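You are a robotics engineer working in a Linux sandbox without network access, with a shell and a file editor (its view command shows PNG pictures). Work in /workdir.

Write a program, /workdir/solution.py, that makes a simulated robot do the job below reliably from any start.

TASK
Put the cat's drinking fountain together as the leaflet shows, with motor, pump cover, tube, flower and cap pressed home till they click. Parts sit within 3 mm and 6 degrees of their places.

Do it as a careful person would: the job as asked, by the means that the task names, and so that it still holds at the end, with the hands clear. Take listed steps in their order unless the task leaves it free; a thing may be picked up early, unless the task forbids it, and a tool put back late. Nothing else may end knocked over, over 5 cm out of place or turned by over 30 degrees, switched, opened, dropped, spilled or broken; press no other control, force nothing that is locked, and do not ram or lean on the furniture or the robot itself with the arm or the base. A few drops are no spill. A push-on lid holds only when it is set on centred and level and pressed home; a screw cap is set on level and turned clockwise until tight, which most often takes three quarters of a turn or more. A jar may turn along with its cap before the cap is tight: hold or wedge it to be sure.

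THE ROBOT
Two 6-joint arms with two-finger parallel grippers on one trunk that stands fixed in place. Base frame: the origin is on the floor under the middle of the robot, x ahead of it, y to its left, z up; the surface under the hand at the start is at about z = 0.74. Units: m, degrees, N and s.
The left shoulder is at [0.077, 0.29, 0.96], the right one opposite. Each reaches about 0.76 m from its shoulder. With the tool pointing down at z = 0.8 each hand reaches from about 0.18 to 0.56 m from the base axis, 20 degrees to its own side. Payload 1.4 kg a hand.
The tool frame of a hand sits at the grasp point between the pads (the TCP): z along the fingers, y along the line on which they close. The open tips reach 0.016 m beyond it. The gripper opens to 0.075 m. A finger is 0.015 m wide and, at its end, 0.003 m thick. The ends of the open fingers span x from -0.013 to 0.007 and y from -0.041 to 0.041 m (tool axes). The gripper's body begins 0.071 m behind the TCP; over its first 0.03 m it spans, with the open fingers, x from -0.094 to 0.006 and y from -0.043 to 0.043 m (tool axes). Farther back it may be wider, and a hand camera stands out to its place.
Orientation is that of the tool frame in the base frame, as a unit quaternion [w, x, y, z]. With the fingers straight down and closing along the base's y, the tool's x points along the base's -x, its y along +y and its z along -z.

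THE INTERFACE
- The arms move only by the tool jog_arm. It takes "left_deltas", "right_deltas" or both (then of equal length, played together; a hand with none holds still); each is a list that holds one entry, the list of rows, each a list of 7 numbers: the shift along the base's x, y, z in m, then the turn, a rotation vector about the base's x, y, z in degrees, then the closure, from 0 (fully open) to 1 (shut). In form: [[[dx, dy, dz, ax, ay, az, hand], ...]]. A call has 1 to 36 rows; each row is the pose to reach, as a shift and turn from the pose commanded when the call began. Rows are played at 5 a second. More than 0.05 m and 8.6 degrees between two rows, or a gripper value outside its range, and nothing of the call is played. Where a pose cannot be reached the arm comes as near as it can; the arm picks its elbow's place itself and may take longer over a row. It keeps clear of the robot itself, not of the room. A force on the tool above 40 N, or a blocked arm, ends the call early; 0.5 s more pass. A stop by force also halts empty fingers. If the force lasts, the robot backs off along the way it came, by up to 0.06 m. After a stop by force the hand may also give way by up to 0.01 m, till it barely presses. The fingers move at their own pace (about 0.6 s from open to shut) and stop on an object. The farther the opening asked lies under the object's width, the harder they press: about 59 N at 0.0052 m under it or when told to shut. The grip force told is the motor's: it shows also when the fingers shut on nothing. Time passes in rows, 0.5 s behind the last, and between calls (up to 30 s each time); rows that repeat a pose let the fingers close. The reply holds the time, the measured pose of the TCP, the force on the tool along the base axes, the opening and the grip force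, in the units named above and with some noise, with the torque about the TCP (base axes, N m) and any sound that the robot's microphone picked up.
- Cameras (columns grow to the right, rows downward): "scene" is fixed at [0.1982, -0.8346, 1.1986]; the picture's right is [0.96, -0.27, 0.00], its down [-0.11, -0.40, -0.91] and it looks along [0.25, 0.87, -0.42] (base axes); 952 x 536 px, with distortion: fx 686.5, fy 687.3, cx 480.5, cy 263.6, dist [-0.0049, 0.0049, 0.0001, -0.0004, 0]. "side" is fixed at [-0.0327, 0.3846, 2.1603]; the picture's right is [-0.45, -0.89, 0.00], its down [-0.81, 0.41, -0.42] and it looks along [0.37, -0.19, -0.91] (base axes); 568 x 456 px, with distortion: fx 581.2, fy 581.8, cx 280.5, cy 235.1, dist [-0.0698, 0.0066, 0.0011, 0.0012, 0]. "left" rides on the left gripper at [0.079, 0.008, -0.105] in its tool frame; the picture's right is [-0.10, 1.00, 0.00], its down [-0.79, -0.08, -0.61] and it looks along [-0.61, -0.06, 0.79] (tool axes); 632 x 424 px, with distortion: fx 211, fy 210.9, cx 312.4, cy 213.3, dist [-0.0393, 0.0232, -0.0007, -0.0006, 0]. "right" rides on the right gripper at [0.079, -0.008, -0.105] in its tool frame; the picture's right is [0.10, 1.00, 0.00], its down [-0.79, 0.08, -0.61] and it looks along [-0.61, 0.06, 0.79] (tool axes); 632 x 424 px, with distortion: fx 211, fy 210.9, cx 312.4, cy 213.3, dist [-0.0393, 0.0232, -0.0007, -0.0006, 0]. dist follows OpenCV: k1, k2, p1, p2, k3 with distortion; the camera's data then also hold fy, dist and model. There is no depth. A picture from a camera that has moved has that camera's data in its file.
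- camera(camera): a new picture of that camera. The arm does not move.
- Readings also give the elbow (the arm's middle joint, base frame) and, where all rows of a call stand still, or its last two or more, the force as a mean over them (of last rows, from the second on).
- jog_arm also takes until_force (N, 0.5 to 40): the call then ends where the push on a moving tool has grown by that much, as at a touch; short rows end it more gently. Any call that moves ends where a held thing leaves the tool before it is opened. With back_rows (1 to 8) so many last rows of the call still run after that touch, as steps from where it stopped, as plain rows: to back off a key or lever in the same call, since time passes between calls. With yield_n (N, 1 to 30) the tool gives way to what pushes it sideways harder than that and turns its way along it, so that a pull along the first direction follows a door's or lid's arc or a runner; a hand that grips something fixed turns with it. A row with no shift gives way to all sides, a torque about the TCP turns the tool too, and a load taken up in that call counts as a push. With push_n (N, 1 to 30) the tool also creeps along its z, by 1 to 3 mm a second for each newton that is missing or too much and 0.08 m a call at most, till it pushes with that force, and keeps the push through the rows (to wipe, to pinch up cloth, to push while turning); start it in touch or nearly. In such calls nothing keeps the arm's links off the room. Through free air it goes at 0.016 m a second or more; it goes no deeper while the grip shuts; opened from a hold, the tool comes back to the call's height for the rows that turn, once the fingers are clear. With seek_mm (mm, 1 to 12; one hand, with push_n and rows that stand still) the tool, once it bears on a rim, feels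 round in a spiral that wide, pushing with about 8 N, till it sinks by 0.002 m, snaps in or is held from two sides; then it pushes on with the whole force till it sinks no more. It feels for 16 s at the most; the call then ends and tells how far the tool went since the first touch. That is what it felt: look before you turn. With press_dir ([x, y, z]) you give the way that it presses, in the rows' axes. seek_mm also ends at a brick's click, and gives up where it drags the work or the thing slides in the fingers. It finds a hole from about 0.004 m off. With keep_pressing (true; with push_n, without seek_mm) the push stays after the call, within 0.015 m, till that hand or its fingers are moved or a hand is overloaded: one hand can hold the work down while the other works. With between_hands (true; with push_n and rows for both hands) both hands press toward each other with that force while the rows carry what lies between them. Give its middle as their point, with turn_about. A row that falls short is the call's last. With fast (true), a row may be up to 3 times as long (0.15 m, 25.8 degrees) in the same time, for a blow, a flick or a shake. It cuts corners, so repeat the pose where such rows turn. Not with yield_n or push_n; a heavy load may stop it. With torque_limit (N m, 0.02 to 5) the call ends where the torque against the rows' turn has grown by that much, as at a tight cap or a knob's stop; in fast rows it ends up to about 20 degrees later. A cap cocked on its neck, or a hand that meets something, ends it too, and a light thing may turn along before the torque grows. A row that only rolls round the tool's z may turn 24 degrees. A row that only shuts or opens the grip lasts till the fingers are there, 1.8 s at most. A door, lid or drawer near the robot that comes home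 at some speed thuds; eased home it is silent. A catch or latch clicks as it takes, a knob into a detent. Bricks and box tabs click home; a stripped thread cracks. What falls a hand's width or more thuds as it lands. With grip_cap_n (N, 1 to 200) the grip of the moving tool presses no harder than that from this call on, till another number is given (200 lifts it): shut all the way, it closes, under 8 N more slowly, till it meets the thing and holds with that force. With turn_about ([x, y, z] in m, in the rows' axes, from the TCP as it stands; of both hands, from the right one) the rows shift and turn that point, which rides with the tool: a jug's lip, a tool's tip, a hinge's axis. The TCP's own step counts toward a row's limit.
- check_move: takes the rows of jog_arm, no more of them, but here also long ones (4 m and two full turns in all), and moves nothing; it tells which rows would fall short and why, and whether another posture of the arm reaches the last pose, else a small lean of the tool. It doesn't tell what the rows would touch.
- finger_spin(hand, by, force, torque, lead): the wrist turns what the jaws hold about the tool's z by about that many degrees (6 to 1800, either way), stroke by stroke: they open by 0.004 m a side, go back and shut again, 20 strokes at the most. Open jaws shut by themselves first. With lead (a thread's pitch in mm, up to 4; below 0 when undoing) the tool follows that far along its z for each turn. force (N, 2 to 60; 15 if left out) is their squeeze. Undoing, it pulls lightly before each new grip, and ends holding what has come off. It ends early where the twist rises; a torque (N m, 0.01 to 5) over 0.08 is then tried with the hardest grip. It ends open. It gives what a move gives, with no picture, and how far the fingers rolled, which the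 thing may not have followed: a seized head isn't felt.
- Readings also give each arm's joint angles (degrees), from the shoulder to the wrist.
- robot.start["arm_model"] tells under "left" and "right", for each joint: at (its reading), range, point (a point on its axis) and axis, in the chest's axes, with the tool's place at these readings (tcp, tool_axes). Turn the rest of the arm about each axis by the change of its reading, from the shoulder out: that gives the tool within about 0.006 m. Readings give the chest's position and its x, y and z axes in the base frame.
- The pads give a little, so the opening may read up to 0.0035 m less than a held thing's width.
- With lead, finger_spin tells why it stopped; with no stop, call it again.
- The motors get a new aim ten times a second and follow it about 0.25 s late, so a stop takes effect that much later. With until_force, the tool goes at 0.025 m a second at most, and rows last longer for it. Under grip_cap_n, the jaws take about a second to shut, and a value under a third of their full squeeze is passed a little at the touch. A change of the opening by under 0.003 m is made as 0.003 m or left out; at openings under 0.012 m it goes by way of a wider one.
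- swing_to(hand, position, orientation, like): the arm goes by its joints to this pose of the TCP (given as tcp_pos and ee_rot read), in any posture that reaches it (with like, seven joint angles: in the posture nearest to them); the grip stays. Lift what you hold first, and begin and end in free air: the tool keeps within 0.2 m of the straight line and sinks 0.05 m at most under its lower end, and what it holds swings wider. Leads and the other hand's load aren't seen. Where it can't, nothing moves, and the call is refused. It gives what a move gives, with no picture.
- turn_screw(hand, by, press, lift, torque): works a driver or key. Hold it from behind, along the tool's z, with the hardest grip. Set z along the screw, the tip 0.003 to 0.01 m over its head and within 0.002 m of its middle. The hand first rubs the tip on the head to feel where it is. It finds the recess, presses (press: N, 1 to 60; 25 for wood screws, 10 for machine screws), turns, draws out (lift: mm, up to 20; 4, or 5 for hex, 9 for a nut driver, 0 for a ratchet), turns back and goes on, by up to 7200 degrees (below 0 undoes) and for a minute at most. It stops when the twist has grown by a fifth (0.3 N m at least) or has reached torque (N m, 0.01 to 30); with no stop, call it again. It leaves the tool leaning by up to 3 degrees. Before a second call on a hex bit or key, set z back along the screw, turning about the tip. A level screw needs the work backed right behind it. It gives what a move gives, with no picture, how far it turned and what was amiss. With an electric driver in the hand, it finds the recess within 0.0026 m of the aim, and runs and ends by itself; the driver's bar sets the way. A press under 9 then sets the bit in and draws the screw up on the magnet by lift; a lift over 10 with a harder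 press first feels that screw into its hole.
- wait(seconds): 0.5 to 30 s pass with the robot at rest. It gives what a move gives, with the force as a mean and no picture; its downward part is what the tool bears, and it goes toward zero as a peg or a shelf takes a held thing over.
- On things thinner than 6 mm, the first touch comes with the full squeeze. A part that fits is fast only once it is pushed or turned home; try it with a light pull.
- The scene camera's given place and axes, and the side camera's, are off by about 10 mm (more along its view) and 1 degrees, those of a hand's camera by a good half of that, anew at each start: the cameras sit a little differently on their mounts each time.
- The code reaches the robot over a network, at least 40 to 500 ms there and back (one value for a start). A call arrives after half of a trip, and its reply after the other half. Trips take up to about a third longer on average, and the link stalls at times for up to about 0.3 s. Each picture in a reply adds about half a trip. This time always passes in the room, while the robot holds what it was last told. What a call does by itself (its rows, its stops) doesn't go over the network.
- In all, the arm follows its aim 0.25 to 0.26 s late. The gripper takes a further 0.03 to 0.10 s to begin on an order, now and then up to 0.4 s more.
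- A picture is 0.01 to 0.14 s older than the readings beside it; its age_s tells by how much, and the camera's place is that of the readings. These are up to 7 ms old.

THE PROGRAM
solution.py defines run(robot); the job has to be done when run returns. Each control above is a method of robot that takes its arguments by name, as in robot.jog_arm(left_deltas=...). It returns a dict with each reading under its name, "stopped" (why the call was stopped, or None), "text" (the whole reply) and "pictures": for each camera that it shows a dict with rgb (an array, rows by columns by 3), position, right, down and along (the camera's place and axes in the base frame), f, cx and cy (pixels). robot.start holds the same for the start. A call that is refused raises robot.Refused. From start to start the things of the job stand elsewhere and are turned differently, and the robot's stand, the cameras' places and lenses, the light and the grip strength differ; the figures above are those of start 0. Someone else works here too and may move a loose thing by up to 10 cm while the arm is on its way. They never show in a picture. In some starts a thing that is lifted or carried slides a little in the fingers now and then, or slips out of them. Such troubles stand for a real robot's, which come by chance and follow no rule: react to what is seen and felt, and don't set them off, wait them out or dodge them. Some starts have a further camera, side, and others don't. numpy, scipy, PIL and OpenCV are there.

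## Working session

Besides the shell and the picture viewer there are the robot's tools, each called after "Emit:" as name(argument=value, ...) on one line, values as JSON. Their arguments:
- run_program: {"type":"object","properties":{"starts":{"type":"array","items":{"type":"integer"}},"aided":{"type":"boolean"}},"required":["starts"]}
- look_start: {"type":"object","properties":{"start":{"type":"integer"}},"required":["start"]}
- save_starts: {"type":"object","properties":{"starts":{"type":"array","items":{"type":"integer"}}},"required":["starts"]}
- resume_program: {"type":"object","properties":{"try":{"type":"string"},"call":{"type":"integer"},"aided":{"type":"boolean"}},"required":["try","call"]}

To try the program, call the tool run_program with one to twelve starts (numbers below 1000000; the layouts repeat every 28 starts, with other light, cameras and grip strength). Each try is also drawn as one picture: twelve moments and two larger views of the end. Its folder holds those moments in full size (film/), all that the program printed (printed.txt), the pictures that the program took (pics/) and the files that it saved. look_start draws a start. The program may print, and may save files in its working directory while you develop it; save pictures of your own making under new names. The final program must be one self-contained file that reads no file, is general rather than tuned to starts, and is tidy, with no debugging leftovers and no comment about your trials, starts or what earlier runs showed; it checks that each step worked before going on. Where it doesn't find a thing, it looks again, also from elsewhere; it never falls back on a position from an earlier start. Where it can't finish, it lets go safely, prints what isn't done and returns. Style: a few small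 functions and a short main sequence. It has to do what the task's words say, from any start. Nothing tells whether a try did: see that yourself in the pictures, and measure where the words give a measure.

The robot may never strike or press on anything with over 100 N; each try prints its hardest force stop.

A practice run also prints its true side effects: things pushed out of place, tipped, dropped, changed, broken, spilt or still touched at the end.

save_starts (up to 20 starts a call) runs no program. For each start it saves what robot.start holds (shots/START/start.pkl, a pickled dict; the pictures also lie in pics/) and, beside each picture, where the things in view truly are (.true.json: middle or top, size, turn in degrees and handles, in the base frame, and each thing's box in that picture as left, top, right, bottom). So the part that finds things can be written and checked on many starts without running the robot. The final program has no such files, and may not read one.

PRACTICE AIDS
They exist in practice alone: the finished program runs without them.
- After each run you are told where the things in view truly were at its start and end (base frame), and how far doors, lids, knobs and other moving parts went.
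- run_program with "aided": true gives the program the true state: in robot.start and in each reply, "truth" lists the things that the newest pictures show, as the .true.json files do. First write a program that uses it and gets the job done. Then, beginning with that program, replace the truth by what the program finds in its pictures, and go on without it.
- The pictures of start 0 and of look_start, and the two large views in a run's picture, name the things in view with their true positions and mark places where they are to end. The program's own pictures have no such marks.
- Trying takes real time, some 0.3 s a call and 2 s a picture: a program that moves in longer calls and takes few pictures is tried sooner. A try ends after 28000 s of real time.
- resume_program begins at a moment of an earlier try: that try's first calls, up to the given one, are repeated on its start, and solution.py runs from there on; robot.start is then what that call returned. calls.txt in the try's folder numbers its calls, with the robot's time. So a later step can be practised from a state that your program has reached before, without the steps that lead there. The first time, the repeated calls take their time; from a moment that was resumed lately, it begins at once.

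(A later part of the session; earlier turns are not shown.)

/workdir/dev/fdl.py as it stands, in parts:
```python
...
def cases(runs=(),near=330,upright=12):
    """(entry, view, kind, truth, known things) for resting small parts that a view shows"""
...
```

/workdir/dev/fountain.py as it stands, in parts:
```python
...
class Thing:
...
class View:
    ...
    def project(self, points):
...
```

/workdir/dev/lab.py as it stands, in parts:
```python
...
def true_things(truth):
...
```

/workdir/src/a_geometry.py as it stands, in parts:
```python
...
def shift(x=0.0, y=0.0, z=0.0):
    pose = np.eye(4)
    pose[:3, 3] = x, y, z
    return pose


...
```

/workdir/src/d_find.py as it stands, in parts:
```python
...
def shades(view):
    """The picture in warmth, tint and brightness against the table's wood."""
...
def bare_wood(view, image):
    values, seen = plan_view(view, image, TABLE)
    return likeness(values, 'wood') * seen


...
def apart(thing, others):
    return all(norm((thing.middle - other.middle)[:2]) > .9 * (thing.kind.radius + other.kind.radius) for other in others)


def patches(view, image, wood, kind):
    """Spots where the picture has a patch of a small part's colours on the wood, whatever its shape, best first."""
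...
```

```bash
cd /workdir; cat src/j_act* src/k_main*
```

```text
# ---------------------------------------------------------------- moving about

# Poses from which a hand looks at the table: bearing outward, distance from the arm's base, height, lean.
PARKING = (25, 270, 970, 0)
FIRST_TOUR = [PARKING, (-5, 310, 950, 5), (-35, 340, 950, 5), (-30, 490, 970, 22), (-3, 490, 970, 22), (22, 470, 970, 22)]
SECOND_TOUR = [(10, 520, 930, 25), (-15, 520, 930, 25), (-40, 500, 950, 22), (-22, 400, 940, 10), (10, 400, 920, 10),
               (15, 230, 930, -5), (-40, 250, 930, -5)]


def lookout(arm, bearing, distance, height, lean):
    return shift(*arm.base[:2]) @ turn('z', arm.side * bearing) @ shift(distance, 0, height) @ pointing(0, lean)


def lookouts_on(work, point):
    """Three lookouts, for the nearer arm, round a point."""
    arm = work.nearest(point)
    lean = np.clip((arm.distance(point) - 400) / 8, 0, 25)
    distance = np.clip(arm.distance(point) - 5 * lean, 260, 520)
    return [(arm, (np.clip(arm.side * arm.heading(point) + aside, -45, 30), distance, 940, lean)) for aside in (0, 12, -12)]


def way_to(arm, goal, ground, points, inward):
    """Poses that lead over everything to above the goal. The arm swings as it is at the nearer end, or drawn in by a share."""
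    ends = arm.within_reach(np.array([arm.tool, goal]))
    joints = arm.joints_for(ends)
    posture = (1 - inward) * joints[arm.distance(ends[:, :3, 3]).argmin()] + inward * arm.joints_for(lookout(arm, *PARKING))
    corners = [joints[0], *(np.r_[end[0], posture[1:4], end[4:]] for end in joints), joints[1]]
    way = arm.pose_for(along_line(np.array(corners) * [2, 1.5, 1, 1, 1, 1], 7) / [2, 1.5, 1, 1, 1, 1])
    for _ in range(2):
        heights = way[:, 2, 3] + ground.lift(apply(way, points))
        way[:, 2, 3] = np.minimum(np.maximum.accumulate(heights), np.maximum.accumulate(heights[::-1])[::-1])
        way = arm.within_reach(way)
    return way


def travel(work, arm, goal, post=None):
    """Goes to above the goal, by the way that keeps best off what stands round the table."""
    ground, points = work.ground(arm.held), np.r_[hand_points(WIDEST), hand_points(0)]
    if arm.held:
        points = np.r_[points, apply(arm.grip, skin_points(arm.held.kind, 10))]
    ways = [way_to(arm, goal, ground, points, inward) for inward in (0, .15, .3, .5)]
    way = min(ways, key=lambda way: ground.intrusion(apply(way, points)).max())
    arm.post = None
    arm.move([way[0], way[0], *way])
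    arm.post, arm.lag = post, np.zeros(3)


def park(work, arm):
    if arm.post != 'parked':
        travel(work, arm, lookout(arm, *PARKING), 'parked')


def go(work, arm, goal):
    """Goes to above the goal, with the other arm out of the way."""
    if work.other(arm).post == 'watching':
        park(work, arm)
    park(work, work.other(arm))
    travel(work, arm, goal)


def come_to_watch(work, arm, busy):
    """Brings a free hand to where it sees the fountain from above and aside, clear of the other hand's poses there."""
    middle, others = work.basin.middle, apply(busy, hand_points(WIDEST)).reshape(-1, 3)
    posts = [shift(*middle[:2]) @ turn('z', arm.heading(middle)) @ shift(-back, aside * arm.side, 985) @ pointing(0, 15)
             for back, aside in sorted(product(range(60, 221, 20), (165, 185, 205)), key=sum)]
    arm.opening = WIDEST
    go(work, arm, max(posts, key=lambda post: min(cdist(apply(post, hand_points(WIDEST)), others).min(), 60)))
    arm.move([], rest=4)
    for _ in range(2):
        work.look(arm)
    if norm(work.basin.middle - middle) > 15:
        raise Moved('the basin has been moved')
    arm.post = 'watching'


def tour(work, lookouts):
    """Yields a view from each lookout, with the fingers wide open."""
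    for arm, spot in lookouts:
        go(work, arm, lookout(arm, *spot))
        if arm.opening < WIDEST:
            arm.set_fingers(WIDEST)
        yield arm.view()


def sought(work, anyhow=False):
    return [(kind, tilt) for kind in dict.fromkeys(work.missing()) for tilt in (kind.tilts if anyhow else kind.tilts[:1])]


def survey(work):
    """Finds the table and the parts on it."""
    views = list(tour(work, product(work.arms, FIRST_TOUR)))
    for view in views:
        view.mount = view.arm.mount
    calibrate(work.arms, views)
    for view in views:
        view.tool = view.arm.truly(view.reading)
    work.take_in([sighting for view in views for sighting in sightings(view, sought(work))])
    for view in views:
        view.tool = view.arm.truly(view.reading)
        work.match(view)
    work.table = table_map(views, work.things)
    work.room = room_map(work.table)


def search(work):
    """Looks for the things that are missing: where they were last, then all over the table."""
    near = [spot for thing in work.lost for spot in lookouts_on(work, thing.middle)]
    found, views = [], tour(work, near + list(product(work.arms, SECOND_TOUR + FIRST_TOUR)))
    while not work.complete() and (view := next(views, None)):
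        work.match(view)
        found += sightings(view, sought(work, anyhow=True))
        work.take_in(found, least=.3)
    work.take_in(found)
    work.lost = []


# ---------------------------------------------------------------- taking and leaving parts

# Where a part is tried on its seat, one after the other: along the camera's line of sight and across it.
TRIALS = ((0, 0), (-1.8, 0), (1.8, 0), (0, 1.5), (0, -1.5), (-3.8, 0), (3.8, 0), (0, 0))


def home_in(work, arm, goal, within, looks):
    """Steers and looks by turns, till a picture shows the tool at its goal: the joints have play."""
    for _ in range(looks):
        arm.steer(arm.within_reach(goal()), .7 * within)
        work.look(arm)
        if arm.off(arm.within_reach(goal())) < within:
            break


def expect(work, thing):
    if thing not in work.seen:
        work.lose(work.basin if thing in work.fountain else thing)
        raise Trouble(f'the {thing.kind.name} is not where it was')


def close_in(work, arm, thing, grasp, opening):
    """Brings the open fingers round a thing, looking on the way down."""
    places, planned = {other: other.middle for other in work.things}, thing.pose

    def over(gap):
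        if any(other not in work.things or norm(other.middle - place) > 15 for other, place in places.items()):
            raise Moved('something has been moved')
        if norm(step_between(planned, thing.pose)[3:]) > 20:
            raise Moved(f'the {thing.kind.name} lies turned another way')
        return raised(thing.pose @ grasp, gap)

    go(work, arm, over(30))
    arm.set_fingers(opening)
    work.look(arm)
    home_in(work, arm, lambda: over(25), 2.5, 4)
    expect(work, thing)
    home_in(work, arm, lambda: over(0), 1.6, 3)


def pick(work, arm, thing, grasp):
    kind, opening = thing.kind, opening_for(thing.kind, grasp)
    close_in(work, arm, thing, grasp, opening)
    grip = inv(arm.tool) @ thing.pose
    arm.set_fingers(0, grip_cap_n=60 if kind.clicks or kind is CARTRIDGE else 45 if kind.square else 25)
    if not kind.width - 5.5 < arm.width < opening - TAKE + 2.5:
        arm.set_fingers(opening)
        raise Trouble(f'the fingers did not close on the {kind.name}')
    arm.held, arm.grip = thing, shifted(grip, [0, -apply(grip, np.array([0, 0, kind.grip + 7]))[1], 0])
    arm.rise(20)
    work.look(arm)


def foot_height(arm):
    """How high over the table the held part's foot is, or else the fingertips."""
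    return (arm.tool @ (arm.grip if arm.held else shift(z=TIP)))[2, 3] - TABLE


def sink(arm, level, force):
    """Lowers the held part towards a level over the table, till it bears on something. The arm gives under a push."""
    free = min(arm.push, 2)
    for _ in range(30):
        push = max(arm.push - free, 0)
        gap = foot_height(arm) + push / 5 - level
        if gap < -2.5 or push > (force if gap < 4 else max(force, 9)):
            break
        arm.bear(np.clip(gap / 2, 2.5, 7 if push < 3 else 3.5), push if push > 4 and arm.held else 0)


def unload(arm):
    """Takes the push off the hand."""
    for _ in range(4):
        if arm.push < 8:
            break
        arm.bear(-arm.push / 2.2, .3 * arm.push)
    if arm.push > 4 or arm.bracing.any():
        arm.bear(-max(arm.push, 0) / 1.8, 0)
    arm.relax()


def press(work, arm, more=0):
    """Pushes straight down till the fountain's parts have clicked, and so many more. It gives up where it slides off."""
    lowest = foot_height(arm) - 12
    for _ in range(36):
        if work.clicks_due + more <= 0 or arm.push > 33 or foot_height(arm) + arm.push / 5 < lowest:
            break
        arm.bear(2.5, arm.push * (arm.push > 4))
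    work.full_presses += arm.push > 33
    unload(arm)


def release(work, arm, opening):
    """Lets go of the part and draws the fingers up off it."""
    arm.set_fingers(opening)
    kind, arm.held = arm.held.kind, None
    arm.rise(kind.height - kind.grip + 12)


def put_down(work, arm, places):
    """Stands the held part on the best of the places on the table."""
    thing, place = arm.held, spun_to_suit(work, arm, places)
    go(work, arm, raised(place, 25) @ inv(arm.grip))
    work.look(arm)
    for gap in (25, 6):
        home_in(work, arm, lambda: raised(place, gap) @ inv(arm.grip), 2.5, 2)
    sink(arm, place[2, 3] - TABLE, 3)
    thing.pose = shifted(place, (arm.tool @ arm.grip - place)[:3, 3])
    thing.pose = at_rest(thing, thing.middle[:2])
    unload(arm)
    release(work, arm, opening_for(thing.kind, arm.grip))
    work.look(arm)


def let_go(work, arm):
    """Sets down whatever the hand still holds, however that lies in the fingers; it is then to be found anew."""
    thing = arm.held
    arm.move([], rest=5)
    thing.pose, grip = arm.tool @ arm.grip, arm.grip
    if arm.holds:
        places = free_places(work, thing, work.ground(thing), [0])
        for tool in (arm.tool, pointing(0, 10)):
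            pose = tool @ grip
            arm.grip = inv(tool) @ shift(*Thing(thing.kind, pose).middle[:2], apply(pose, skin_points(thing.kind, 10))[:, 2].min())
            arm.grip = arm.grip @ turn('z', angle_of(pose[1, 0], pose[0, 0]))
            if np.isfinite(strain_at(arm, thing.kind, places, inv(arm.grip)[None], work.ground(thing)).min()):
                break
        thing.pose = spun_to_suit(work, arm, places)
        go(work, arm, raised(thing.pose, 30) @ inv(arm.grip))
        goal = raised(thing.pose, 20) @ inv(arm.grip)
        work.match(arm.view())
        arm.steer(arm.within_reach(goal), 3)
        sink(arm, -5, 4)
        unload(arm)
    work.lose(thing)
    release(work, arm, arm.width + TAKE)


def drag(work, arm, thing, way):
    """Bears on a part with the shut fingers and draws it nearer."""
    close_in(work, arm, thing, dragging_grasp(work, arm, thing), 0)
    start, level = arm.tool, 3 if thing.kind.square else foot_height(arm) - 10
    for _ in range(4):
        sink(arm, level, 7)
        arm.nudge(25 * way, 6)
    thing.pose = shifted(thing.pose, (arm.tool - start)[:3, 3] * [.7, .7, 0])
    arm.nudge(-arm.lag)
    arm.rise(70)
    work.look(arm)


def ease_toward(arm, goal):
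    """Moves a wide part only a little toward its goal, and the dish toward its high side: it may lever the tube out."""
    offset = (goal - arm.tool)[:3, 3] * [1, 1, 0]
    tilt = arm.held.pose[:3, 2] * [1, 1, 0] * (arm.held.kind is DISH)
    arm.steer(shifted(goal, 1.3 * unit(offset - 160 * tilt) - offset), .8)


def gap_left(thing, seat, eye):
    """How far a part is over its seat (a pose), with what its tilt adds on the high side.

    A picture hardly shows a round part's distance, so its height also counts as it would be on the seat's axis.
    """
    offset, sight = (thing.pose - seat)[:3, 3], eye - thing.middle
    if thing.kind.square:
        return offset[2] + thing.kind.radius * max(norm(thing.pose[2, :2]) - .014, 0)
    behind = max(-offset[:2] @ sight[:2], 0) * sight[2] / (sight[:2] @ sight[:2])
    return offset[2] + min(behind, 3) + min(thing.kind.radius, 20) * max(norm(thing.pose[2, :2]) - .035, 0)


def enter(work, arm, seat):
    """Lowers the held part into its seat (a pose in the basin's frame), trying a little aside where it catches."""
    kind = arm.held.kind
    depth = kind.mouth - kind.home

    def over(height):
        return work.basin.pose @ raised(seat, height) @ inv(arm.grip)

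    if kind.square:
        come_to_watch(work, work.other(arm), np.array([over(height) for height in (0, depth / 2, depth + 15)]))
    else:
        park(work, work.other(arm))
    travel(work, arm, over(depth + 15))
    sight = unit((work.look(arm).eye - arm.held.middle) * [1, 1, 0])
    home_in(work, arm, lambda: over(max(depth + 12, 82 - kind.home)), 2, 3)
    expect(work, work.basin)
    gap = depth + 1
    for trial, aside in enumerate(np.dot(TRIALS, [sight, np.cross([0, 0, 1], sight)])):
        with suppress(Blocked):
            if kind.square and gap < depth - 20:
                ease_toward(arm, over(gap + 3))
            else:
                home_in(work, arm, lambda: shifted(over(gap + 3), aside * (kind.square or gap > depth - 4)), .8, 8)
        sink(arm, kind.home + kind.drop - 3 * kind.square, 13 if kind is CARTRIDGE else 6)
        unload(arm)
        eye = work.look(arm, pushed=True).eye
        gap = gap_left(arm.held, work.basin.pose @ seat, eye)
        if gap - kind.drop < min(depth - 2, kind.proud + .25 * trial):
            return
        # Steered while it sticks on the tube, a part would lever the pump cover out.
        clear_by = max(depth + 1 - gap, 0) * (kind in (FLOWER, CAP))
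        arm.rise(clear_by + 4)
        gap += clear_by
    raise Trouble(f'the {kind.name} does not go into its seat')


def check_seat(work, arm):
    """Takes the newest part for loose again, unless it has clicked home or a picture shows it in its seat."""
    thing, view = work.fountain[-1], work.look(arm)
    seated = Thing(thing.kind, thing.pose)
    match = fit(view, [on_table(thing, 2, 2, 3, 1)], work.things)[thing]
    aside = norm(np.cross(thing.middle - seated.middle, unit(thing.middle - view.eye)))
    astray = match.count > 30 and (match.share < .35 or aside > 2.2 or thing.pose[2, 2] < np.cos(np.radians(5.5)))
    if astray and (work.clicks_due > 0 or not thing.kind.clicks):
        work.loose.append(work.fountain.pop())
    else:
        thing.pose = seated.pose


def insert(work, arm, seat):
    """Puts the held part in its seat and lets go. Those on the basin's floor are pressed home in the grip."""
    thing, kind = arm.held, arm.held.kind
    seat = inv(work.basin.pose) @ spun_to_suit(work, arm, work.basin.pose @ seat[None], True)
    enter(work, arm, seat)
    work.full_presses *= not kind.clicks
    if kind in (MOTOR, COVER):
        press(work, arm, 1)
    elif kind is CARTRIDGE:
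        sink(arm, 2, 26)
        for twist in (5, -10, 5):
            arm.nudge([0, 0, 0, 0, 0, twist])
        unload(arm)
    release(work, arm, kind.width + LEAVE)
    thing.pose = work.basin.pose @ seat
    work.loose.remove(thing)
    work.fountain.append(thing)
    check_seat(work, arm)


def press_on(work, thing):
    """Presses a seated part home with the fingertips: pressed in the grip, a tall one may lever a lower one out."""
    arm, grasp, opening = pressing_grasp(work, thing)
    close_in(work, arm, thing, grasp, opening + 8)
    arm.set_fingers(opening)
    press(work, arm)
    arm.rise(8)
    arm.set_fingers(opening + 8)
    arm.rise(thing.pose[2, 3] - TABLE + thing.kind.height + 20 - foot_height(arm))
    check_seat(work, arm)


# ---------------------------------------------------------------- the job

def carry(work, thing, barred=None):
    """Makes the next move with a part on its way to its seat, or out of a barred area."""
    move = next_move(work, thing, barred)
    if move is None:
        if barred is not None:
            raise Trouble(f'the {thing.kind.name} is in the way')
        return fetch(work, thing)
    try:
        pick(work, move.arm, thing, move.grasp)
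    except Moved:
        raise
    except Trouble:
        thing.failed += ((move.arm, thing.pose @ move.grasp),)
        raise
    if move.is_seat:
        insert(work, move.arm, move.place)
    else:
        put_down(work, move.arm, move.place[None])


def clear(work, thing, by, margin):
    """Carries the other parts out of the way along which a thing is to be shifted."""
    for _ in range(12):
        if others := [other for other in in_the_way(work, swept(thing, by, margin)) if other is not thing]:
            carry(work, others[0], swept(thing, by, margin + 14))


def fetch(work, thing):
    """Makes room in front of a part that cannot be taken, and drags it nearer if it still cannot."""
    arm = work.nearest(thing.middle)
    way = unit((arm.base - thing.middle) * [1, 1, 0])
    clear(work, thing, (110 if thing.kind.square else 230) * way, max(14, 60 - thing.kind.radius))
    if next_move(work, thing) is None:
        drag(work, arm, thing, way)


def slide_basin(work, by):
    arm, grasp = wall_grasp(work, by)
    close_in(work, arm, work.basin, grasp, 30)
    arm.set_fingers(0, grip_cap_n=40)
    start = arm.tool
    for _ in range(2):
        arm.nudge((by - (arm.tool - start)[:3, 3]) * [1, 1, 0], 8)
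    arm.nudge(-.6 * arm.lag * [1, 1, 0])
    for thing in work.fountain:
        thing.pose = shifted(thing.pose, (arm.tool - start)[:3, 3] * [1, 1, 0])
    arm.set_fingers(24)
    arm.rise(35)
    work.look(arm)
    expect(work, work.basin)


def set_basin(work):
    """Slides the basin to where the hands reach well into it, moving parts aside first."""
    by = basin_shift(work)
    if by.any():
        clear(work, work.basin, by, 14)
        slide_basin(work, by)
    work.site = work.basin.middle


def advance(work, step):
    """Does the next thing that is needed for a step of the leaflet."""
    kind = STEPS[step]
    if not work.table.any():
        survey(work)
    search(work)
    things = [thing for thing in work.loose if thing.kind is kind]
    if BASIN in work.missing():
        raise Trouble('the basin is nowhere to be seen')
    if norm(work.basin.middle - work.site) > 30 and step <= STEPS.index(HOLDER):
        set_basin(work)
    elif len(work.fountain) > step + 1:
        press_on(work, [thing for thing in work.fountain if thing.kind.clicks][-1])
    elif things:
        carry(work, things[0])
    else:
        raise Trouble(f'the {kind.name} is nowhere to be seen')


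def free_hands(work):
    for arm in work.arms:
        if arm.held:
            let_go(work, arm)


def fit_part(work, step):
    """Tries till a step's part sits in the fountain and all has clicked, or goes no deeper. Tells whether it does."""
    for _ in range(14):
        try:
            free_hands(work)
            advance(work, step)
        except Trouble as trouble:
            print('Trying again:', trouble)
        if len(work.fountain) > step + 1 and (work.clicks_due <= 0 or work.full_presses >= 3):
            return True
    return False


def run(robot):
    work, done = Workplace(robot), 0
    while done < len(STEPS) and fit_part(work, done):
        done += 1
    with suppress(Trouble):
        free_hands(work)
        for arm in work.arms:
            park(work, arm)
    if STEPS[done:]:
        print('Not fitted:', ', '.join(kind.name for kind in STEPS[done:]))
    elif work.clicks_due > 0:
        print('All parts are fitted and pressed, but one click was not heard.')
    else:
        print('The fountain is put together.')
```

```bash
cd /workdir/dev; cat lab.py ed.py wrap.py stub.py exp.py g8.py fdl.py; cat q; ls
```

```text
# offline helpers
import sys,glob,pickle,types,os
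os.environ.setdefault('OMP_NUM_THREADS','1');os.environ.setdefault('OPENBLAS_NUM_THREADS','1')
import numpy as np,cv2
np.set_printoptions(precision=1,suppress=True,linewidth=200)
def build():
    src=''.join(open(f).read() for f in sorted(glob.glob('/workdir/src/[a-z]_*.py')))
    open('/workdir/dev/fountain.py','w').write(src);return src
build()
import fountain as F
from fountain import *
from sheet import sheet
NAMES={'fountain basin':BASIN,'pump motor':MOTOR,'pump rotor':ROTOR,'pump cover':COVER,'pump sleeve':SLEEVE,'riser tube':TUBE,'mineral cartridge':CARTRIDGE,'level float':FLOAT,'filter holder':HOLDER,'carbon filter':FILTER,'drinking dish':DISH,'flower spout':FLOWER,'bubbler cap':CAP}
def reading(o,h):
    q=o[h+'_ee_rot'];T=shift(*1000*np.array(o[h+'_tcp_pos']));T[:3,:3]=Rotation.from_quat(q,scalar_first=True).as_matrix();return T
def true_things(truth):
    out=[]
    for t in truth:
        k=NAMES.get(t['name'])
        if k is None: continue
        c=1000*np.array(t['centre'])
        if t['tilt']>45: P=shift(*c)@turn('z',t['yaw'])@turn('y',t['tilt'])@shift(0,0,-k.height/2)
        else: P=shift(c[0],c[1],1000*t['foot_top_z'][0])@turn('z',t['yaw'])
        out.append(Thing(k,P))
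    return out
def shots(name):
    """(hand, picture, reading, opening, truth, tag, reply)"""
    L=pickle.load(open('/workdir/dev/'+name+'.pkl','rb'));out=[]
    for e in L:
        o=e['o']
        if 'left_tcp_pos' in o:last=o
        for c,d in o['pictures'].items():
            if c in('left','right'): out.append(types.SimpleNamespace(hand=c,pic=d,tool=reading(last,c),w=1000*last[c+'_width'],truth=o.get('truth'),tag=e['tag'],o=last,call=e['name']))
    return out
def err(A,B):
    D=inv(A)@B;return np.r_[D[:3,3],Rotation.from_matrix(D[:3,:3]).as_rotvec(degrees=True)]
def draw(view,things,box=None,sc=1.0,gain=1.3,scene=None,text=None):
    x0,y0,x1,y1=box or (0,0,view.rgb.shape[1],view.rgb.shape[0])
    im=cv2.warpAffine(view.rgb[...,::-1].astype(np.uint8),np.array([[sc,0,-sc*x0],[0,sc,-sc*y0]],float),(int((x1-x0)*sc),int((y1-y0)*sc)),flags=cv2.INTER_CUBIC)
    im=(255*(im/255.)**(1/gain)).astype(np.uint8)
    for t in things:
        e=visible_edges(view,t,things if scene is None else scene)
        if len(e.side)==0: continue
        uv=view.project(apply(t.pose,e.points));off,sure=view.find_edges(uv,e.normals,e.side,1.5)
        for u,g in zip(uv,(sure>.5)&(abs(off)<.8)): cv2.circle(im,tuple(np.round((u-[x0,y0])*sc*16).astype(int)),12 if sc<2 else 18,(0,255,0) if g else (0,0,255),-1,cv2.LINE_AA,4)
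    if text: cv2.putText(im,text,(4,16),0,.5,(0,255,255),1,cv2.LINE_AA)
    return im
_View=F.View
def View(pic,tool,mount,width=None):
    v=_View(pic,tool,mount)
    if width is not None:v.blank_out(tool,width)
    return v
def sub(f,a,b,all=False):
    f='/workdir/src/'+[n for n in __import__('os').listdir('/workdir/src') if n.startswith(f+'_')][0]
    s=open(f).read();assert a in s,(f,a);assert all or s.count(a)==1,(f,a,s.count(a));open(f,'w').write(s.replace(a,b))
def put(f,start,end,new):
    """replaces from the line starting with start up to (not including) end"""
    f='/workdir/src/'+[n for n in __import__('os').listdir('/workdir/src') if n.startswith(f+'_')][0]
    s=open(f).read();i=s.index(start);j=s.index(end,i+1) if end else len(s);open(f,'w').write(s[:i]+new+s[j:])
# development wrapper: logs every call for offline replay, and prints errors against the truth
import os,sys,pickle,time,zlib,traceback,functools
os.environ.setdefault('OMP_NUM_THREADS','1');os.environ.setdefault('OPENBLAS_NUM_THREADS','1')
import numpy as np,cv2
cv2.setNumThreads(1)
np.set_printoptions(precision=1,suppress=True,linewidth=200)
NAMES={'fountain basin':'basin','pump motor':'motor','pump rotor':'rotor','pump cover':'pump cover','pump sleeve':'sleeve','riser tube':'tube','mineral cartridge':'cartridge','level float':'float','filter holder':'filter holder','carbon filter':'filter','drinking dish':'dish','flower spout':'flower','bubbler cap':'cap'}
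class End(BaseException): pass
def read(path):
    with open(path,'rb') as f:
        while True:
            try: yield pickle.load(f)
            except EOFError: return
class Proxy:
    def __init__(s,robot,replay=None,upto=None,out='log.pkl'):
        s.r=robot;s.n=0;s.upto=upto;s.old=read(replay) if replay else None
        s.f=open(out,'wb') if out else None;s.truth=[];s.Refused=robot.Refused if robot else RuntimeError
        s.start=next(s.old)[2] if replay else robot.start;s.rec('start',{},s.start)
    def rec(s,name,kw,o):
        if s.f: pickle.dump((name,kw,o),s.f);s.f.flush()
        s.o=o
        if o.get('truth'): s.truth=o['truth']
    def __getattr__(s,name):
        def call(**kw):
            s.n+=1
            if s.old and (s.upto is None or s.n<=s.upto):
                e=next(s.old,None)
                if e is None or e[0]!=name: raise End('replay ends at %d: %s'%(s.n,e and e[0]))
                o=e[2]
            elif s.r is None: raise End('upto')
            else: o=getattr(s.r,name)(**kw)
            s.rec(name,kw,o);return o
        return call
def instrument(F,P,out):
    def say(*a): print('#%d'%P.n,*a,file=out,flush=True)
    def true(t):
        c=[u for u in P.truth if NAMES.get(u['name'])==t.kind.name]
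        return min(c,key=lambda u:np.linalg.norm(1000*np.array(u['centre'])-t.middle)) if c else None
    def terr(t):
        u=true(t);return 1000*np.array(u['centre'])-t.middle if u else np.full(3,np.nan)
    S={}
    def heldinfo(arm):
        w=S.get('w');t=arm.held
        if not(t and w and w.fountain):return ''
        u,b=true(t),true(w.basin)
        if not(u and b):return ''
        est=F.Thing(t.kind,arm.tool@arm.grip)
        d=(1000*(np.array(u['centre'])-b['centre'])-(est.middle-w.basin.middle))
        return 'relerr %s foot %.1f/%.0f tilt %.1f/%d'%(d,est.pose[2,3]-740,1000*u['foot_top_z'][0]-740,np.degrees(np.arccos(min(1,est.pose[2,2]))),u['tilt'])
    mv=F.Arm.move
    def move(arm,*a,**k):
        try: return mv(arm,*a,**k)
        finally:
            ex=[l[:150] for l in arm.reply['text'].split('\n') if not l.startswith(('left_','right_','chest','time_s','stops so','left joints','right joints'))]
            say('   jog',arm.hand[0],sys._getframe(2 if sys._getframe(1).f_code.co_name in('nudge','rise','bear') else 1).f_code.co_name,arm.tool[:3,3],'lag',arm.lag,'F %.1f w %.1f'%(arm.push,arm.width),heldinfo(arm),*ex)
    F.Arm.move=move
    ft=F.fit;fits=[]
    def fit(view,bodies,*a,**k):
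        before=[b.things[0].pose for b in bodies];r=ft(view,bodies,*a,**k)
        who=sys._getframe(1).f_code.co_name
        if who=='match':S['shares']={b.things[0]:F.overall({t:r[t] for t in b.things}) for b in bodies}
        if who=='fitted' and sys._getframe(1).f_locals['swivel']==0 and sys._getframe(1).f_locals['doubt'][1]<2:view.arm.held_share=r[bodies[0].things[0]].share
        if who=='check_seat':
            t=bodies[0].things[0];S['check']=(t,r[t],F.norm(np.cross(t.middle-F.Thing(t.kind,before[0]).middle,F.unit(t.middle-view.eye))),F.step_between(before[0],t.pose))
        return r
    F.fit=fit
    mt=F.Workplace.match
    def match(w,view):
        S['w']=w;S['view']=view;t0=view.tool;mt(w,view);a=view.arm
        say('  look',a.hand[0],'corr',F.step_between(t0,view.tool),'held %.2f'%getattr(a,'held_share',0) if a.held else '',heldinfo(a),' '.join('%s %d/%.0f'%(t.kind.name[-6:][:4],c,100*s) for t,(c,s) in S.get('shares',{}).items() if c>0 and (s<.7 or t.kind is F.BASIN)))
    F.Workplace.match=match
    wa=F.Workplace.watch
    def watch(w,arm,own):
        v=wa(w,arm,own);say('  watch',heldinfo(arm));return v
    F.Workplace.watch=watch
    lo=F.Workplace.lose
    def lose(w,t):
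        say('LOSE',t.kind.name,t.middle,'true off',terr(t));lo(w,t)
    F.Workplace.lose=lose
    fo=F.Workplace.follow
    def follow(w,view,group,*a):
        p=group[0].middle;r=fo(w,view,group,*a);say('  follow',group[0].kind.name,p,'->',group[0].middle,r,'true off',terr(group[0]));return r
    F.Workplace.follow=follow
    def traced(name,after=None):
        fn=getattr(F,name,None)
        if fn is None:return
        def short(a):
            if isinstance(a,F.Thing):return '%s%s'%(a.kind.name,a.middle)
            if isinstance(a,F.Kind):return a.name
            if isinstance(a,F.Arm):return a.hand
            if isinstance(a,np.ndarray):return str(a) if a.size<7 else str(a.reshape(-1,4,4)[0,:3,3]) if a.shape[-2:]==(4,4) else ''
            return '' if hasattr(a,'fountain') else str(a)[:60]
        def g(*a,**k):
            say(name.upper(),*map(short,a))
            try:r=fn(*a,**k)
            except F.Trouble as e:
                if not hasattr(e,'said'):e.said=1;say('TROUBLE',type(e).__name__,e)
                raise
            if after:after(r,*a)
            return r
        setattr(F,name,g)
    def aft_survey(r,w,*a):say(' map',len(w.things),[k.name for k in w.missing()],' '.join('%s%s'%(t.kind.name[-6:],terr(t)[:2].round()) for t in w.things),[a.error for a in w.arms])
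    def aft_move(m,w,t,*a):
        if m:
            T=t.pose@m.grasp;say(' plan',m.arm.hand,'lean %.0f r %.0f'%(F.angle_of(-m.grasp[2,0],-m.grasp[2,2]),np.linalg.norm((T[:3,3]-m.arm.base)[:2])),'joints',m.arm.joints_for(T).round(),'to',m.place[:3,3],m.is_seat)
        else: say(' no plan')
    def aft_insert(r,w,*a):
        t,*c=S['check'];u=true(t);say(' seated' if t in w.fountain else ' ASTRAY',t.kind.name,'off',terr(t)-terr(w.basin),u and (u['foot_top_z'],u['tilt'],u['yaw']),true(w.basin) and true(w.basin)['yaw'],'check %d/%.2f %.1f'%(*c[0],c[1]),c[2],'due',w.clicks_due)
    traced('survey',aft_survey);traced('next_move',aft_move);traced('insert');traced('check_seat',aft_insert)
    for n in('pick','put_down','slide_basin','enter','sink','press','come_to_watch','release','let_go','drag','press_on','rescue','check_seated','fetch','clear'):traced(n)
    return S
def main(robot,replay=None,upto=None,job=None):
    import fountain as F
    __import__('shutil').copy('/workdir/dev/fountain.py','used.txt');P=Proxy(robot,replay,upto);out=open('trace.txt','w');instrument(F,P,out);t=time.time()
    try: job(F,P) if job else F.run(P)
    except Exception: traceback.print_exc(file=out);print(traceback.format_exc().split('\n')[-2])
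    out.flush();print('calls',P.n,'real %.0f cpu %.0f'%(time.time()-t,time.process_time()))
import sys
sys.path.insert(0,'/workdir/dev')
import wrap
def run(robot): wrap.main(robot)
# practice only: turns parts over after the survey, to see and to try how the program rights them
import numpy as np,os
def tip(F,work,thing,tilts,final):
    st,of=F.stations,F.opening_for;kind=thing.kind
    F.stations=lambda w,t,g,b:F.raised(F.free_places(w,t,g,tilts),8)
    try:
        for _ in range(3):
            m=F.next_move(work,thing,False)
            if m is None:raise F.Trouble('no way to tip')
            F.pick(work,m.arm,thing,m.grasp);last=abs(m.place[2,2]-thing.pose[2,2])>.3
            if last and kind in(F.FLOWER,F.COVER,F.ROTOR):F.opening_for=lambda *a:75
            F.put_down(work,m.arm,m.place[None])
            if last:return
    finally:F.stations,F.opening_for=st,of
def upset(F,work,kind,stages):
    thing=min((t for t in work.loose if t.kind is kind),key=lambda t:work.nearest(t.middle).distance(t.middle))
    try:
        for tilts in stages:tip(F,work,thing,tilts,tilts is stages[-1])
    except F.Trouble as e:
        print('upset',kind.name,e);F.free_hands(work)
    return thing
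def photos(F,work,thing):
    arm=work.nearest(thing.middle);lean=np.clip((arm.distance(thing.middle)-400)/8,0,25)
    for roll,back,h in((-50,25,830),(50,25,830),(0,0,820),(0,30,940)):
        try:
            F.go(work,arm,F.shift(*thing.middle[:2],755)@F.pointing(arm.heading(thing.middle),lean)@F.turn('z',roll)@F.shift(back,0,755-h));arm.set_fingers(75)
            work.match(arm.view())
        except F.Trouble as e:print('photo',e)
SIDE,OVER=(78,90),(160,180)
def gather(F,P):
    work=F.Workplace(P);F.survey(work);F.search(work)
    plan=[(F.CAP,[SIDE]),(F.CAP,[OVER]),(F.MOTOR,[SIDE]),(F.MOTOR,[OVER]),(F.COVER,[SIDE]),(F.COVER,[(130,145,170)]),(F.FILTER,[SIDE]),(F.FLOWER,[(50,70)]),(F.FLOWER,[(110,130)]),(F.ROTOR,[(60,74)]),(F.ROTOR,[(165,180)]),(F.CARTRIDGE,[SIDE]),(F.SLEEVE,[SIDE]),(F.FLOAT,[SIDE])]
    for kind,stages in plan:
        if kind in [t.kind for t in work.loose]:photos(F,work,upset(F,work,kind,stages))
    for v in F.tour(work,F.product(work.arms,F.SECOND_TOUR)):pass
# rough detection in search views
from fdl import *
from multiprocessing import Pool
import collections
def job(run):
    out=[]
    for e,v,k,t,c,d in cases([run],400,25):
        if d<float(sys.argv[1]) or d>float(sys.argv[2]):continue
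        known=true_things([u for u in e['truth'] if norm(1000*np.array(u['centre'])-c)>1]);t0=__import__('time').time()
        S=guesses(v,[k],known)
        good=[s for s in S if norm((s.thing.middle-c)[:2])<18]
        bad=[s for s in S if s not in good and all(norm((s.thing.middle-o.middle)[:2])>.9*(k.radius+o.kind.radius) for o in known)]
        g=max(good,key=lambda s:s.quality,default=None)
        out.append((k.name[-6:],t,g.quality if g else 0,g and g.thing.tilt==t,max([s.quality for s in bad]+[0]),run[-2:],e['n'],__import__('time').time()-t0))
    return out
if __name__=='__main__':
    R=sum(Pool(2).map(job,[f[3:-4] for f in sorted(glob.glob('fd/*.pkl'))],1),[]);T=collections.defaultdict(list)
    for r in R:T[r[:2]].append(r)
    for k,rs in sorted(T.items()):print(k,len(rs),'q',np.quantile([r[2] for r in rs],[0,.2,.5,.8]).round(2).tolist(),'tilt ok',sum(bool(r[3]) for r in rs),'false',[(round(float(r[4]),2),r[5],r[6]) for r in rs if r[4]>.25][:4],'%.1fs'%np.mean([r[7] for r in rs]))
from lab import *
import wrap
def cases(runs=(),near=330,upright=12):
    """(entry, view, kind, truth, known things) for resting small parts that a view shows"""
    rng=np.random.default_rng(0)
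    for f in sorted(glob.glob('fd/*.pkl')):
        if runs and not any(r in f for r in runs):continue
        last={}
        for e in wrap.read(f):
            v=None
            for u in e['truth']:
                k=NAMES.get(u['name'])
                if k is None or k.square:continue
                c=1000*np.array(u['centre']);tilt=u['tilt']
                if k in(SLEEVE,FLOAT) and tilt>170:tilt=0
                t=min(k.tilts,key=lambda t:abs(t-tilt))
                if abs(t-tilt)>3 or abs(Thing(k,resting(k,t)).middle[2]-c[2])>2:continue
                eye=apply(e['tool'],e['mount'][:3,3]);d=norm(eye-c)
                if d>near or d<120 or (eye-c)[2]/d<.62:continue
                key=k,t,tuple((c//20).astype(int))
                if key in last and norm(last[key]-eye)<25:continue
                if t==k.tilts[0] and rng.integers(upright):continue
                v=v or View(e['pic'],e['tool'].copy(),e['mount'],e['width'])
                ring=c+apply(turn('z',np.arange(0,360,30)),np.array([[k.radius+3,0,0]]))[:,0]
                if v.shows(ring).mean()<.9:continue
                others=[o for o in true_things([x for x in e['truth'] if x is not u and x['tilt']<3])]
                if hidden(np.r_[ring,c[None]],v.eye,others).any():continue
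                last[key]=eye
                yield e,v,k,t,c,d
#!/bin/bash
# q RUN from to : compact trace
./p $1 $2 $3 400 | sed 's/ jog / /;s/relerr /e/;s/ tilt / t/;s/ foot / f/;s/ lag / L/;s/ look / @/;s/ corr / /;s/ held / h/' | cut -c1-${4:-125}
__pycache__
aa.py
ba.pkl
ba.py
ba_im.pkl
baapply.py
c1.py
c2.py
c3.py
c4.py
c5.py
c6.py
c7.py
cam0.pkl
cam1.pkl
cam10.pkl
cam11.pkl
cam2.pkl
cam3.pkl
cam4.pkl
cam5.pkl
cam6.pkl
cam7.pkl
cam8.pkl
cam9.pkl
cl.py
cmd.pkl
col.pkl
cr.py
cr2.py
cr3.py
cs.py
d1.py
d2.py
ds
dsl.py
e1.pkl
e1.py
e2.pkl
e2.py
e3.pkl
e4.pkl
e5.pkl
e6.pkl
e7.pkl
ed.py
el.py
ev.pkl
ev.py
exp.py
f1.py
fd
fdl.py
ff.py
ff2.py
fing.pkl
fountain.py
g1.pkl
g1.py
g2.py
g3.py
g5.pkl
g5.py
g6.py
g7.py
g8.py
hd.py
hd2.py
k2.py
kin.py
kp.pkl
kp.py
kp2.py
kp3.py
kp4.py
lab.py
lf.py
lg.py
m1.py
mkds.py
mkfd.py
mo.py
mo2.py
mo3.py
mock.py
mock.txt
mod.py
ms.pkl
ms.py
ms2.py
mv.py
o1.txt
o2.txt
oor.py
p
p.out
pr.py
pr2.py
pr3.py
pr4.py
pr5.py
pr6.py
pr7.py
pr8.py
press.pkl
probe7.py
probe8.py
prof.pkl
prof.py
prof2.py
q
rb.py
rect.py
replay.py
s0.pkl
s1.pkl
s10.pkl
s11.pkl
s2.pkl
s3.pkl
s4.pkl
s5.pkl
s6.pkl
s7.pkl
s8.pkl
s9.pkl
sh2.py
sh3.py
sh4.py
sh5.py
sheet.py
show.py
sl.py
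st.py
stub.py
sv.py
svb.py
t1.py
t10.py
t11.py
t12.py
t13.py
t14.py
t15.py
t2.py
t3.py
t4.py
t5.py
t6.py
t7.py
t8.py
t9.py
tf.py
tj.py
tj2.py
tj_012_start12.pkl
tj_012_start17.pkl
tl.py
tm.py
tm2.py
tz.py
vis.py
w1.py
w2.py
w3.pkl
w3.py
w4.py
watch.pkl
wrap.py
```

```bash
cd /workdir/dev; cat > g9.py <<'E'
# why patches miss
from fdl import *
import collections
rows=[];ims=[]
for e,v,k,t,c,d in cases([],400,25):
    if k not in(ROTOR,MOTOR) or d<215: continue
    if k is MOTOR and t!=180: continue
    image=shades(v);wood=bare_wood(v,image)
    P=patches(v,image,wood,k)
    known=true_things([u for u in e['truth'] if norm(1000*np.array(u['centre'])-c)>1])
    P=[p for p in P if apart(Thing(k,shift(*p[0])),known)]
    near=[(i,round(float(s),2),round(float(norm(p-c[:2])))) for i,(p,s) in enumerate(P) if norm(p-c[:2])<30]
    uv=v.project(c[None])[0].astype(int)
    print(k.name,t,'d %.0f'%d,near,len(P),uv,[round(float(s),2) for p,s in P[:3]])
    if not near or near[0][0]>2:
        im=cv2.getRectSubPix(v.rgb[...,::-1].astype(np.uint8),(60,60),(float(uv[0]),float(uv[1])));ims.append(cv2.resize(im,None,fx=3,fy=3))
if ims:
    ims=ims[:24];ims+=[ims[0]*0]*(-len(ims)%6)
    cv2.imwrite('/workdir/v/a.png',np.vstack([np.hstack(ims[i:i+6]) for i in range(0,len(ims),6)]))
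E
python g9.py | head -70
```

```text
rotor 74 d 220 [(2, 1.0, 4)] 21 [313 138] [1.0, 1.0, 1.0]
rotor 74 d 318 [(0, 1.0, 4)] 30 [353 178] [1.0, 1.0, 1.0]
rotor 74 d 343 [(0, 1.0, 7)] 18 [155  93] [1.0, 1.0, 1.0]
rotor 74 d 351 [(1, 1.0, 4)] 28 [391 122] [1.0, 1.0, 1.0]
rotor 74 d 304 [(3, 1.0, 4)] 50 [289  85] [1.0, 1.0, 1.0]
rotor 74 d 239 [(2, 1.0, 10)] 22 [400 135] [1.0, 1.0, 1.0]
rotor 74 d 266 [(1, 1.0, 4)] 36 [264  29] [1.0, 1.0, 1.0]
rotor 74 d 343 [(2, 1.0, 8)] 43 [279 201] [1.0, 1.0, 1.0]
rotor 74 d 372 [(3, 1.0, 10)] 22 [488 114] [1.0, 1.0, 1.0]
rotor 74 d 370 [(3, 1.0, 8)] 30 [239 152] [1.0, 1.0, 1.0]
rotor 74 d 322 [(2, 1.0, 8)] 24 [347 118] [1.0, 1.0, 1.0]
rotor 74 d 277 [(3, 1.0, 4)] 23 [403 172] [1.0, 1.0, 1.0]
rotor 74 d 234 [(3, 1.0, 8)] 20 [421 198] [1.0, 1.0, 1.0]
motor 180 d 301 [(1, 1.0, 6)] 10 [313 144] [1.0, 1.0, 1.0]
motor 180 d 265 [(3, 1.0, 11)] 4 [175 208] [1.0, 1.0, 1.0]
rotor 74 d 231 [(7, 1.0, 5)] 14 [285 174] [1.0, 1.0, 1.0]
rotor 74 d 228 [(3, 1.0, 6)] 17 [319 205] [1.0, 1.0, 1.0]
rotor 74 d 226 [(0, 1.0, 6)] 40 [299 172] [1.0, 1.0, 1.0]
rotor 74 d 324 [(0, 1.0, 6)] 47 [300 161] [1.0, 1.0, 1.0]
rotor 74 d 251 [(1, 1.0, 6)] 7 [462 167] [1.0, 1.0, 0.78]
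rotor 74 d 226 [(1, 1.0, 6)] 7 [492 174] [1.0, 1.0, 0.72]
rotor 74 d 281 [(2, 1.0, 6)] 17 [545 125] [1.0, 1.0, 1.0]
rotor 0 d 343 [(3, 1.0, 4)] 35 [209 165] [1.0, 1.0, 1.0]
motor 180 d 303 [(1, 1.0, 6)] 8 [312 151] [1.0, 1.0, 1.0]
motor 180 d 220 [(8, 0.54, 7)] 11 [197 201] [1.0, 1.0, 1.0]
motor 180 d 287 [(5, 0.45, 11)] 8 [241  84] [1.0, 0.88, 0.73]
motor 180 d 223 [(8, 0.47, 3)] 12 [195 200] [1.0, 1.0, 1.0]
motor 180 d 286 [(7, 0.42, 10)] 8 [240  86] [1.0, 0.64, 0.61]
rotor 0 d 216 [(4, 1.0, 5)] 14 [313 211] [1.0, 1.0, 1.0]
motor 180 d 220 [(2, 1.0, 1)] 3 [319 186] [1.0, 1.0, 1.0]
motor 180 d 218 [(0, 1.0, 6)] 5 [315 186] [1.0, 1.0, 0.78]
motor 180 d 319 [(1, 1.0, 3)] 9 [315 152] [1.0, 1.0, 1.0]
motor 180 d 257 [(0, 1.0, 9)] 3 [141 177] [1.0, 0.92, 0.88]
motor 180 d 362 [(0, 1.0, 3)] 8 [199 158] [1.0, 0.78, 0.62]
motor 180 d 273 [(1, 1.0, 6)] 5 [ 57 118] [1.0, 1.0, 0.66]
motor 180 d 370 [(0, 1.0, 3)] 5 [158 120] [1.0, 0.6, 0.49]
motor 180 d 263 [(0, 1.0, 6)] 4 [132 246] [1.0, 0.73, 0.58]
motor 180 d 251 [(0, 1.0, 6)] 3 [107  91] [1.0, 0.66, 0.47]
motor 180 d 389 [(1, 1.0, 3)] 9 [208 192] [1.0, 1.0, 0.91]
rotor 74 d 244 [(6, 1.0, 3)] 22 [353 218] [1.0, 1.0, 1.0]
rotor 74 d 224 [(3, 1.0, 4)] 30 [303 219] [1.0, 1.0, 1.0]
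rotor 74 d 339 [(3, 1.0, 4)] 25 [307 187] [1.0, 1.0, 1.0]
motor 180 d 291 [(0, 1.0, 5)] 5 [187 221] [1.0, 1.0, 0.67]
```

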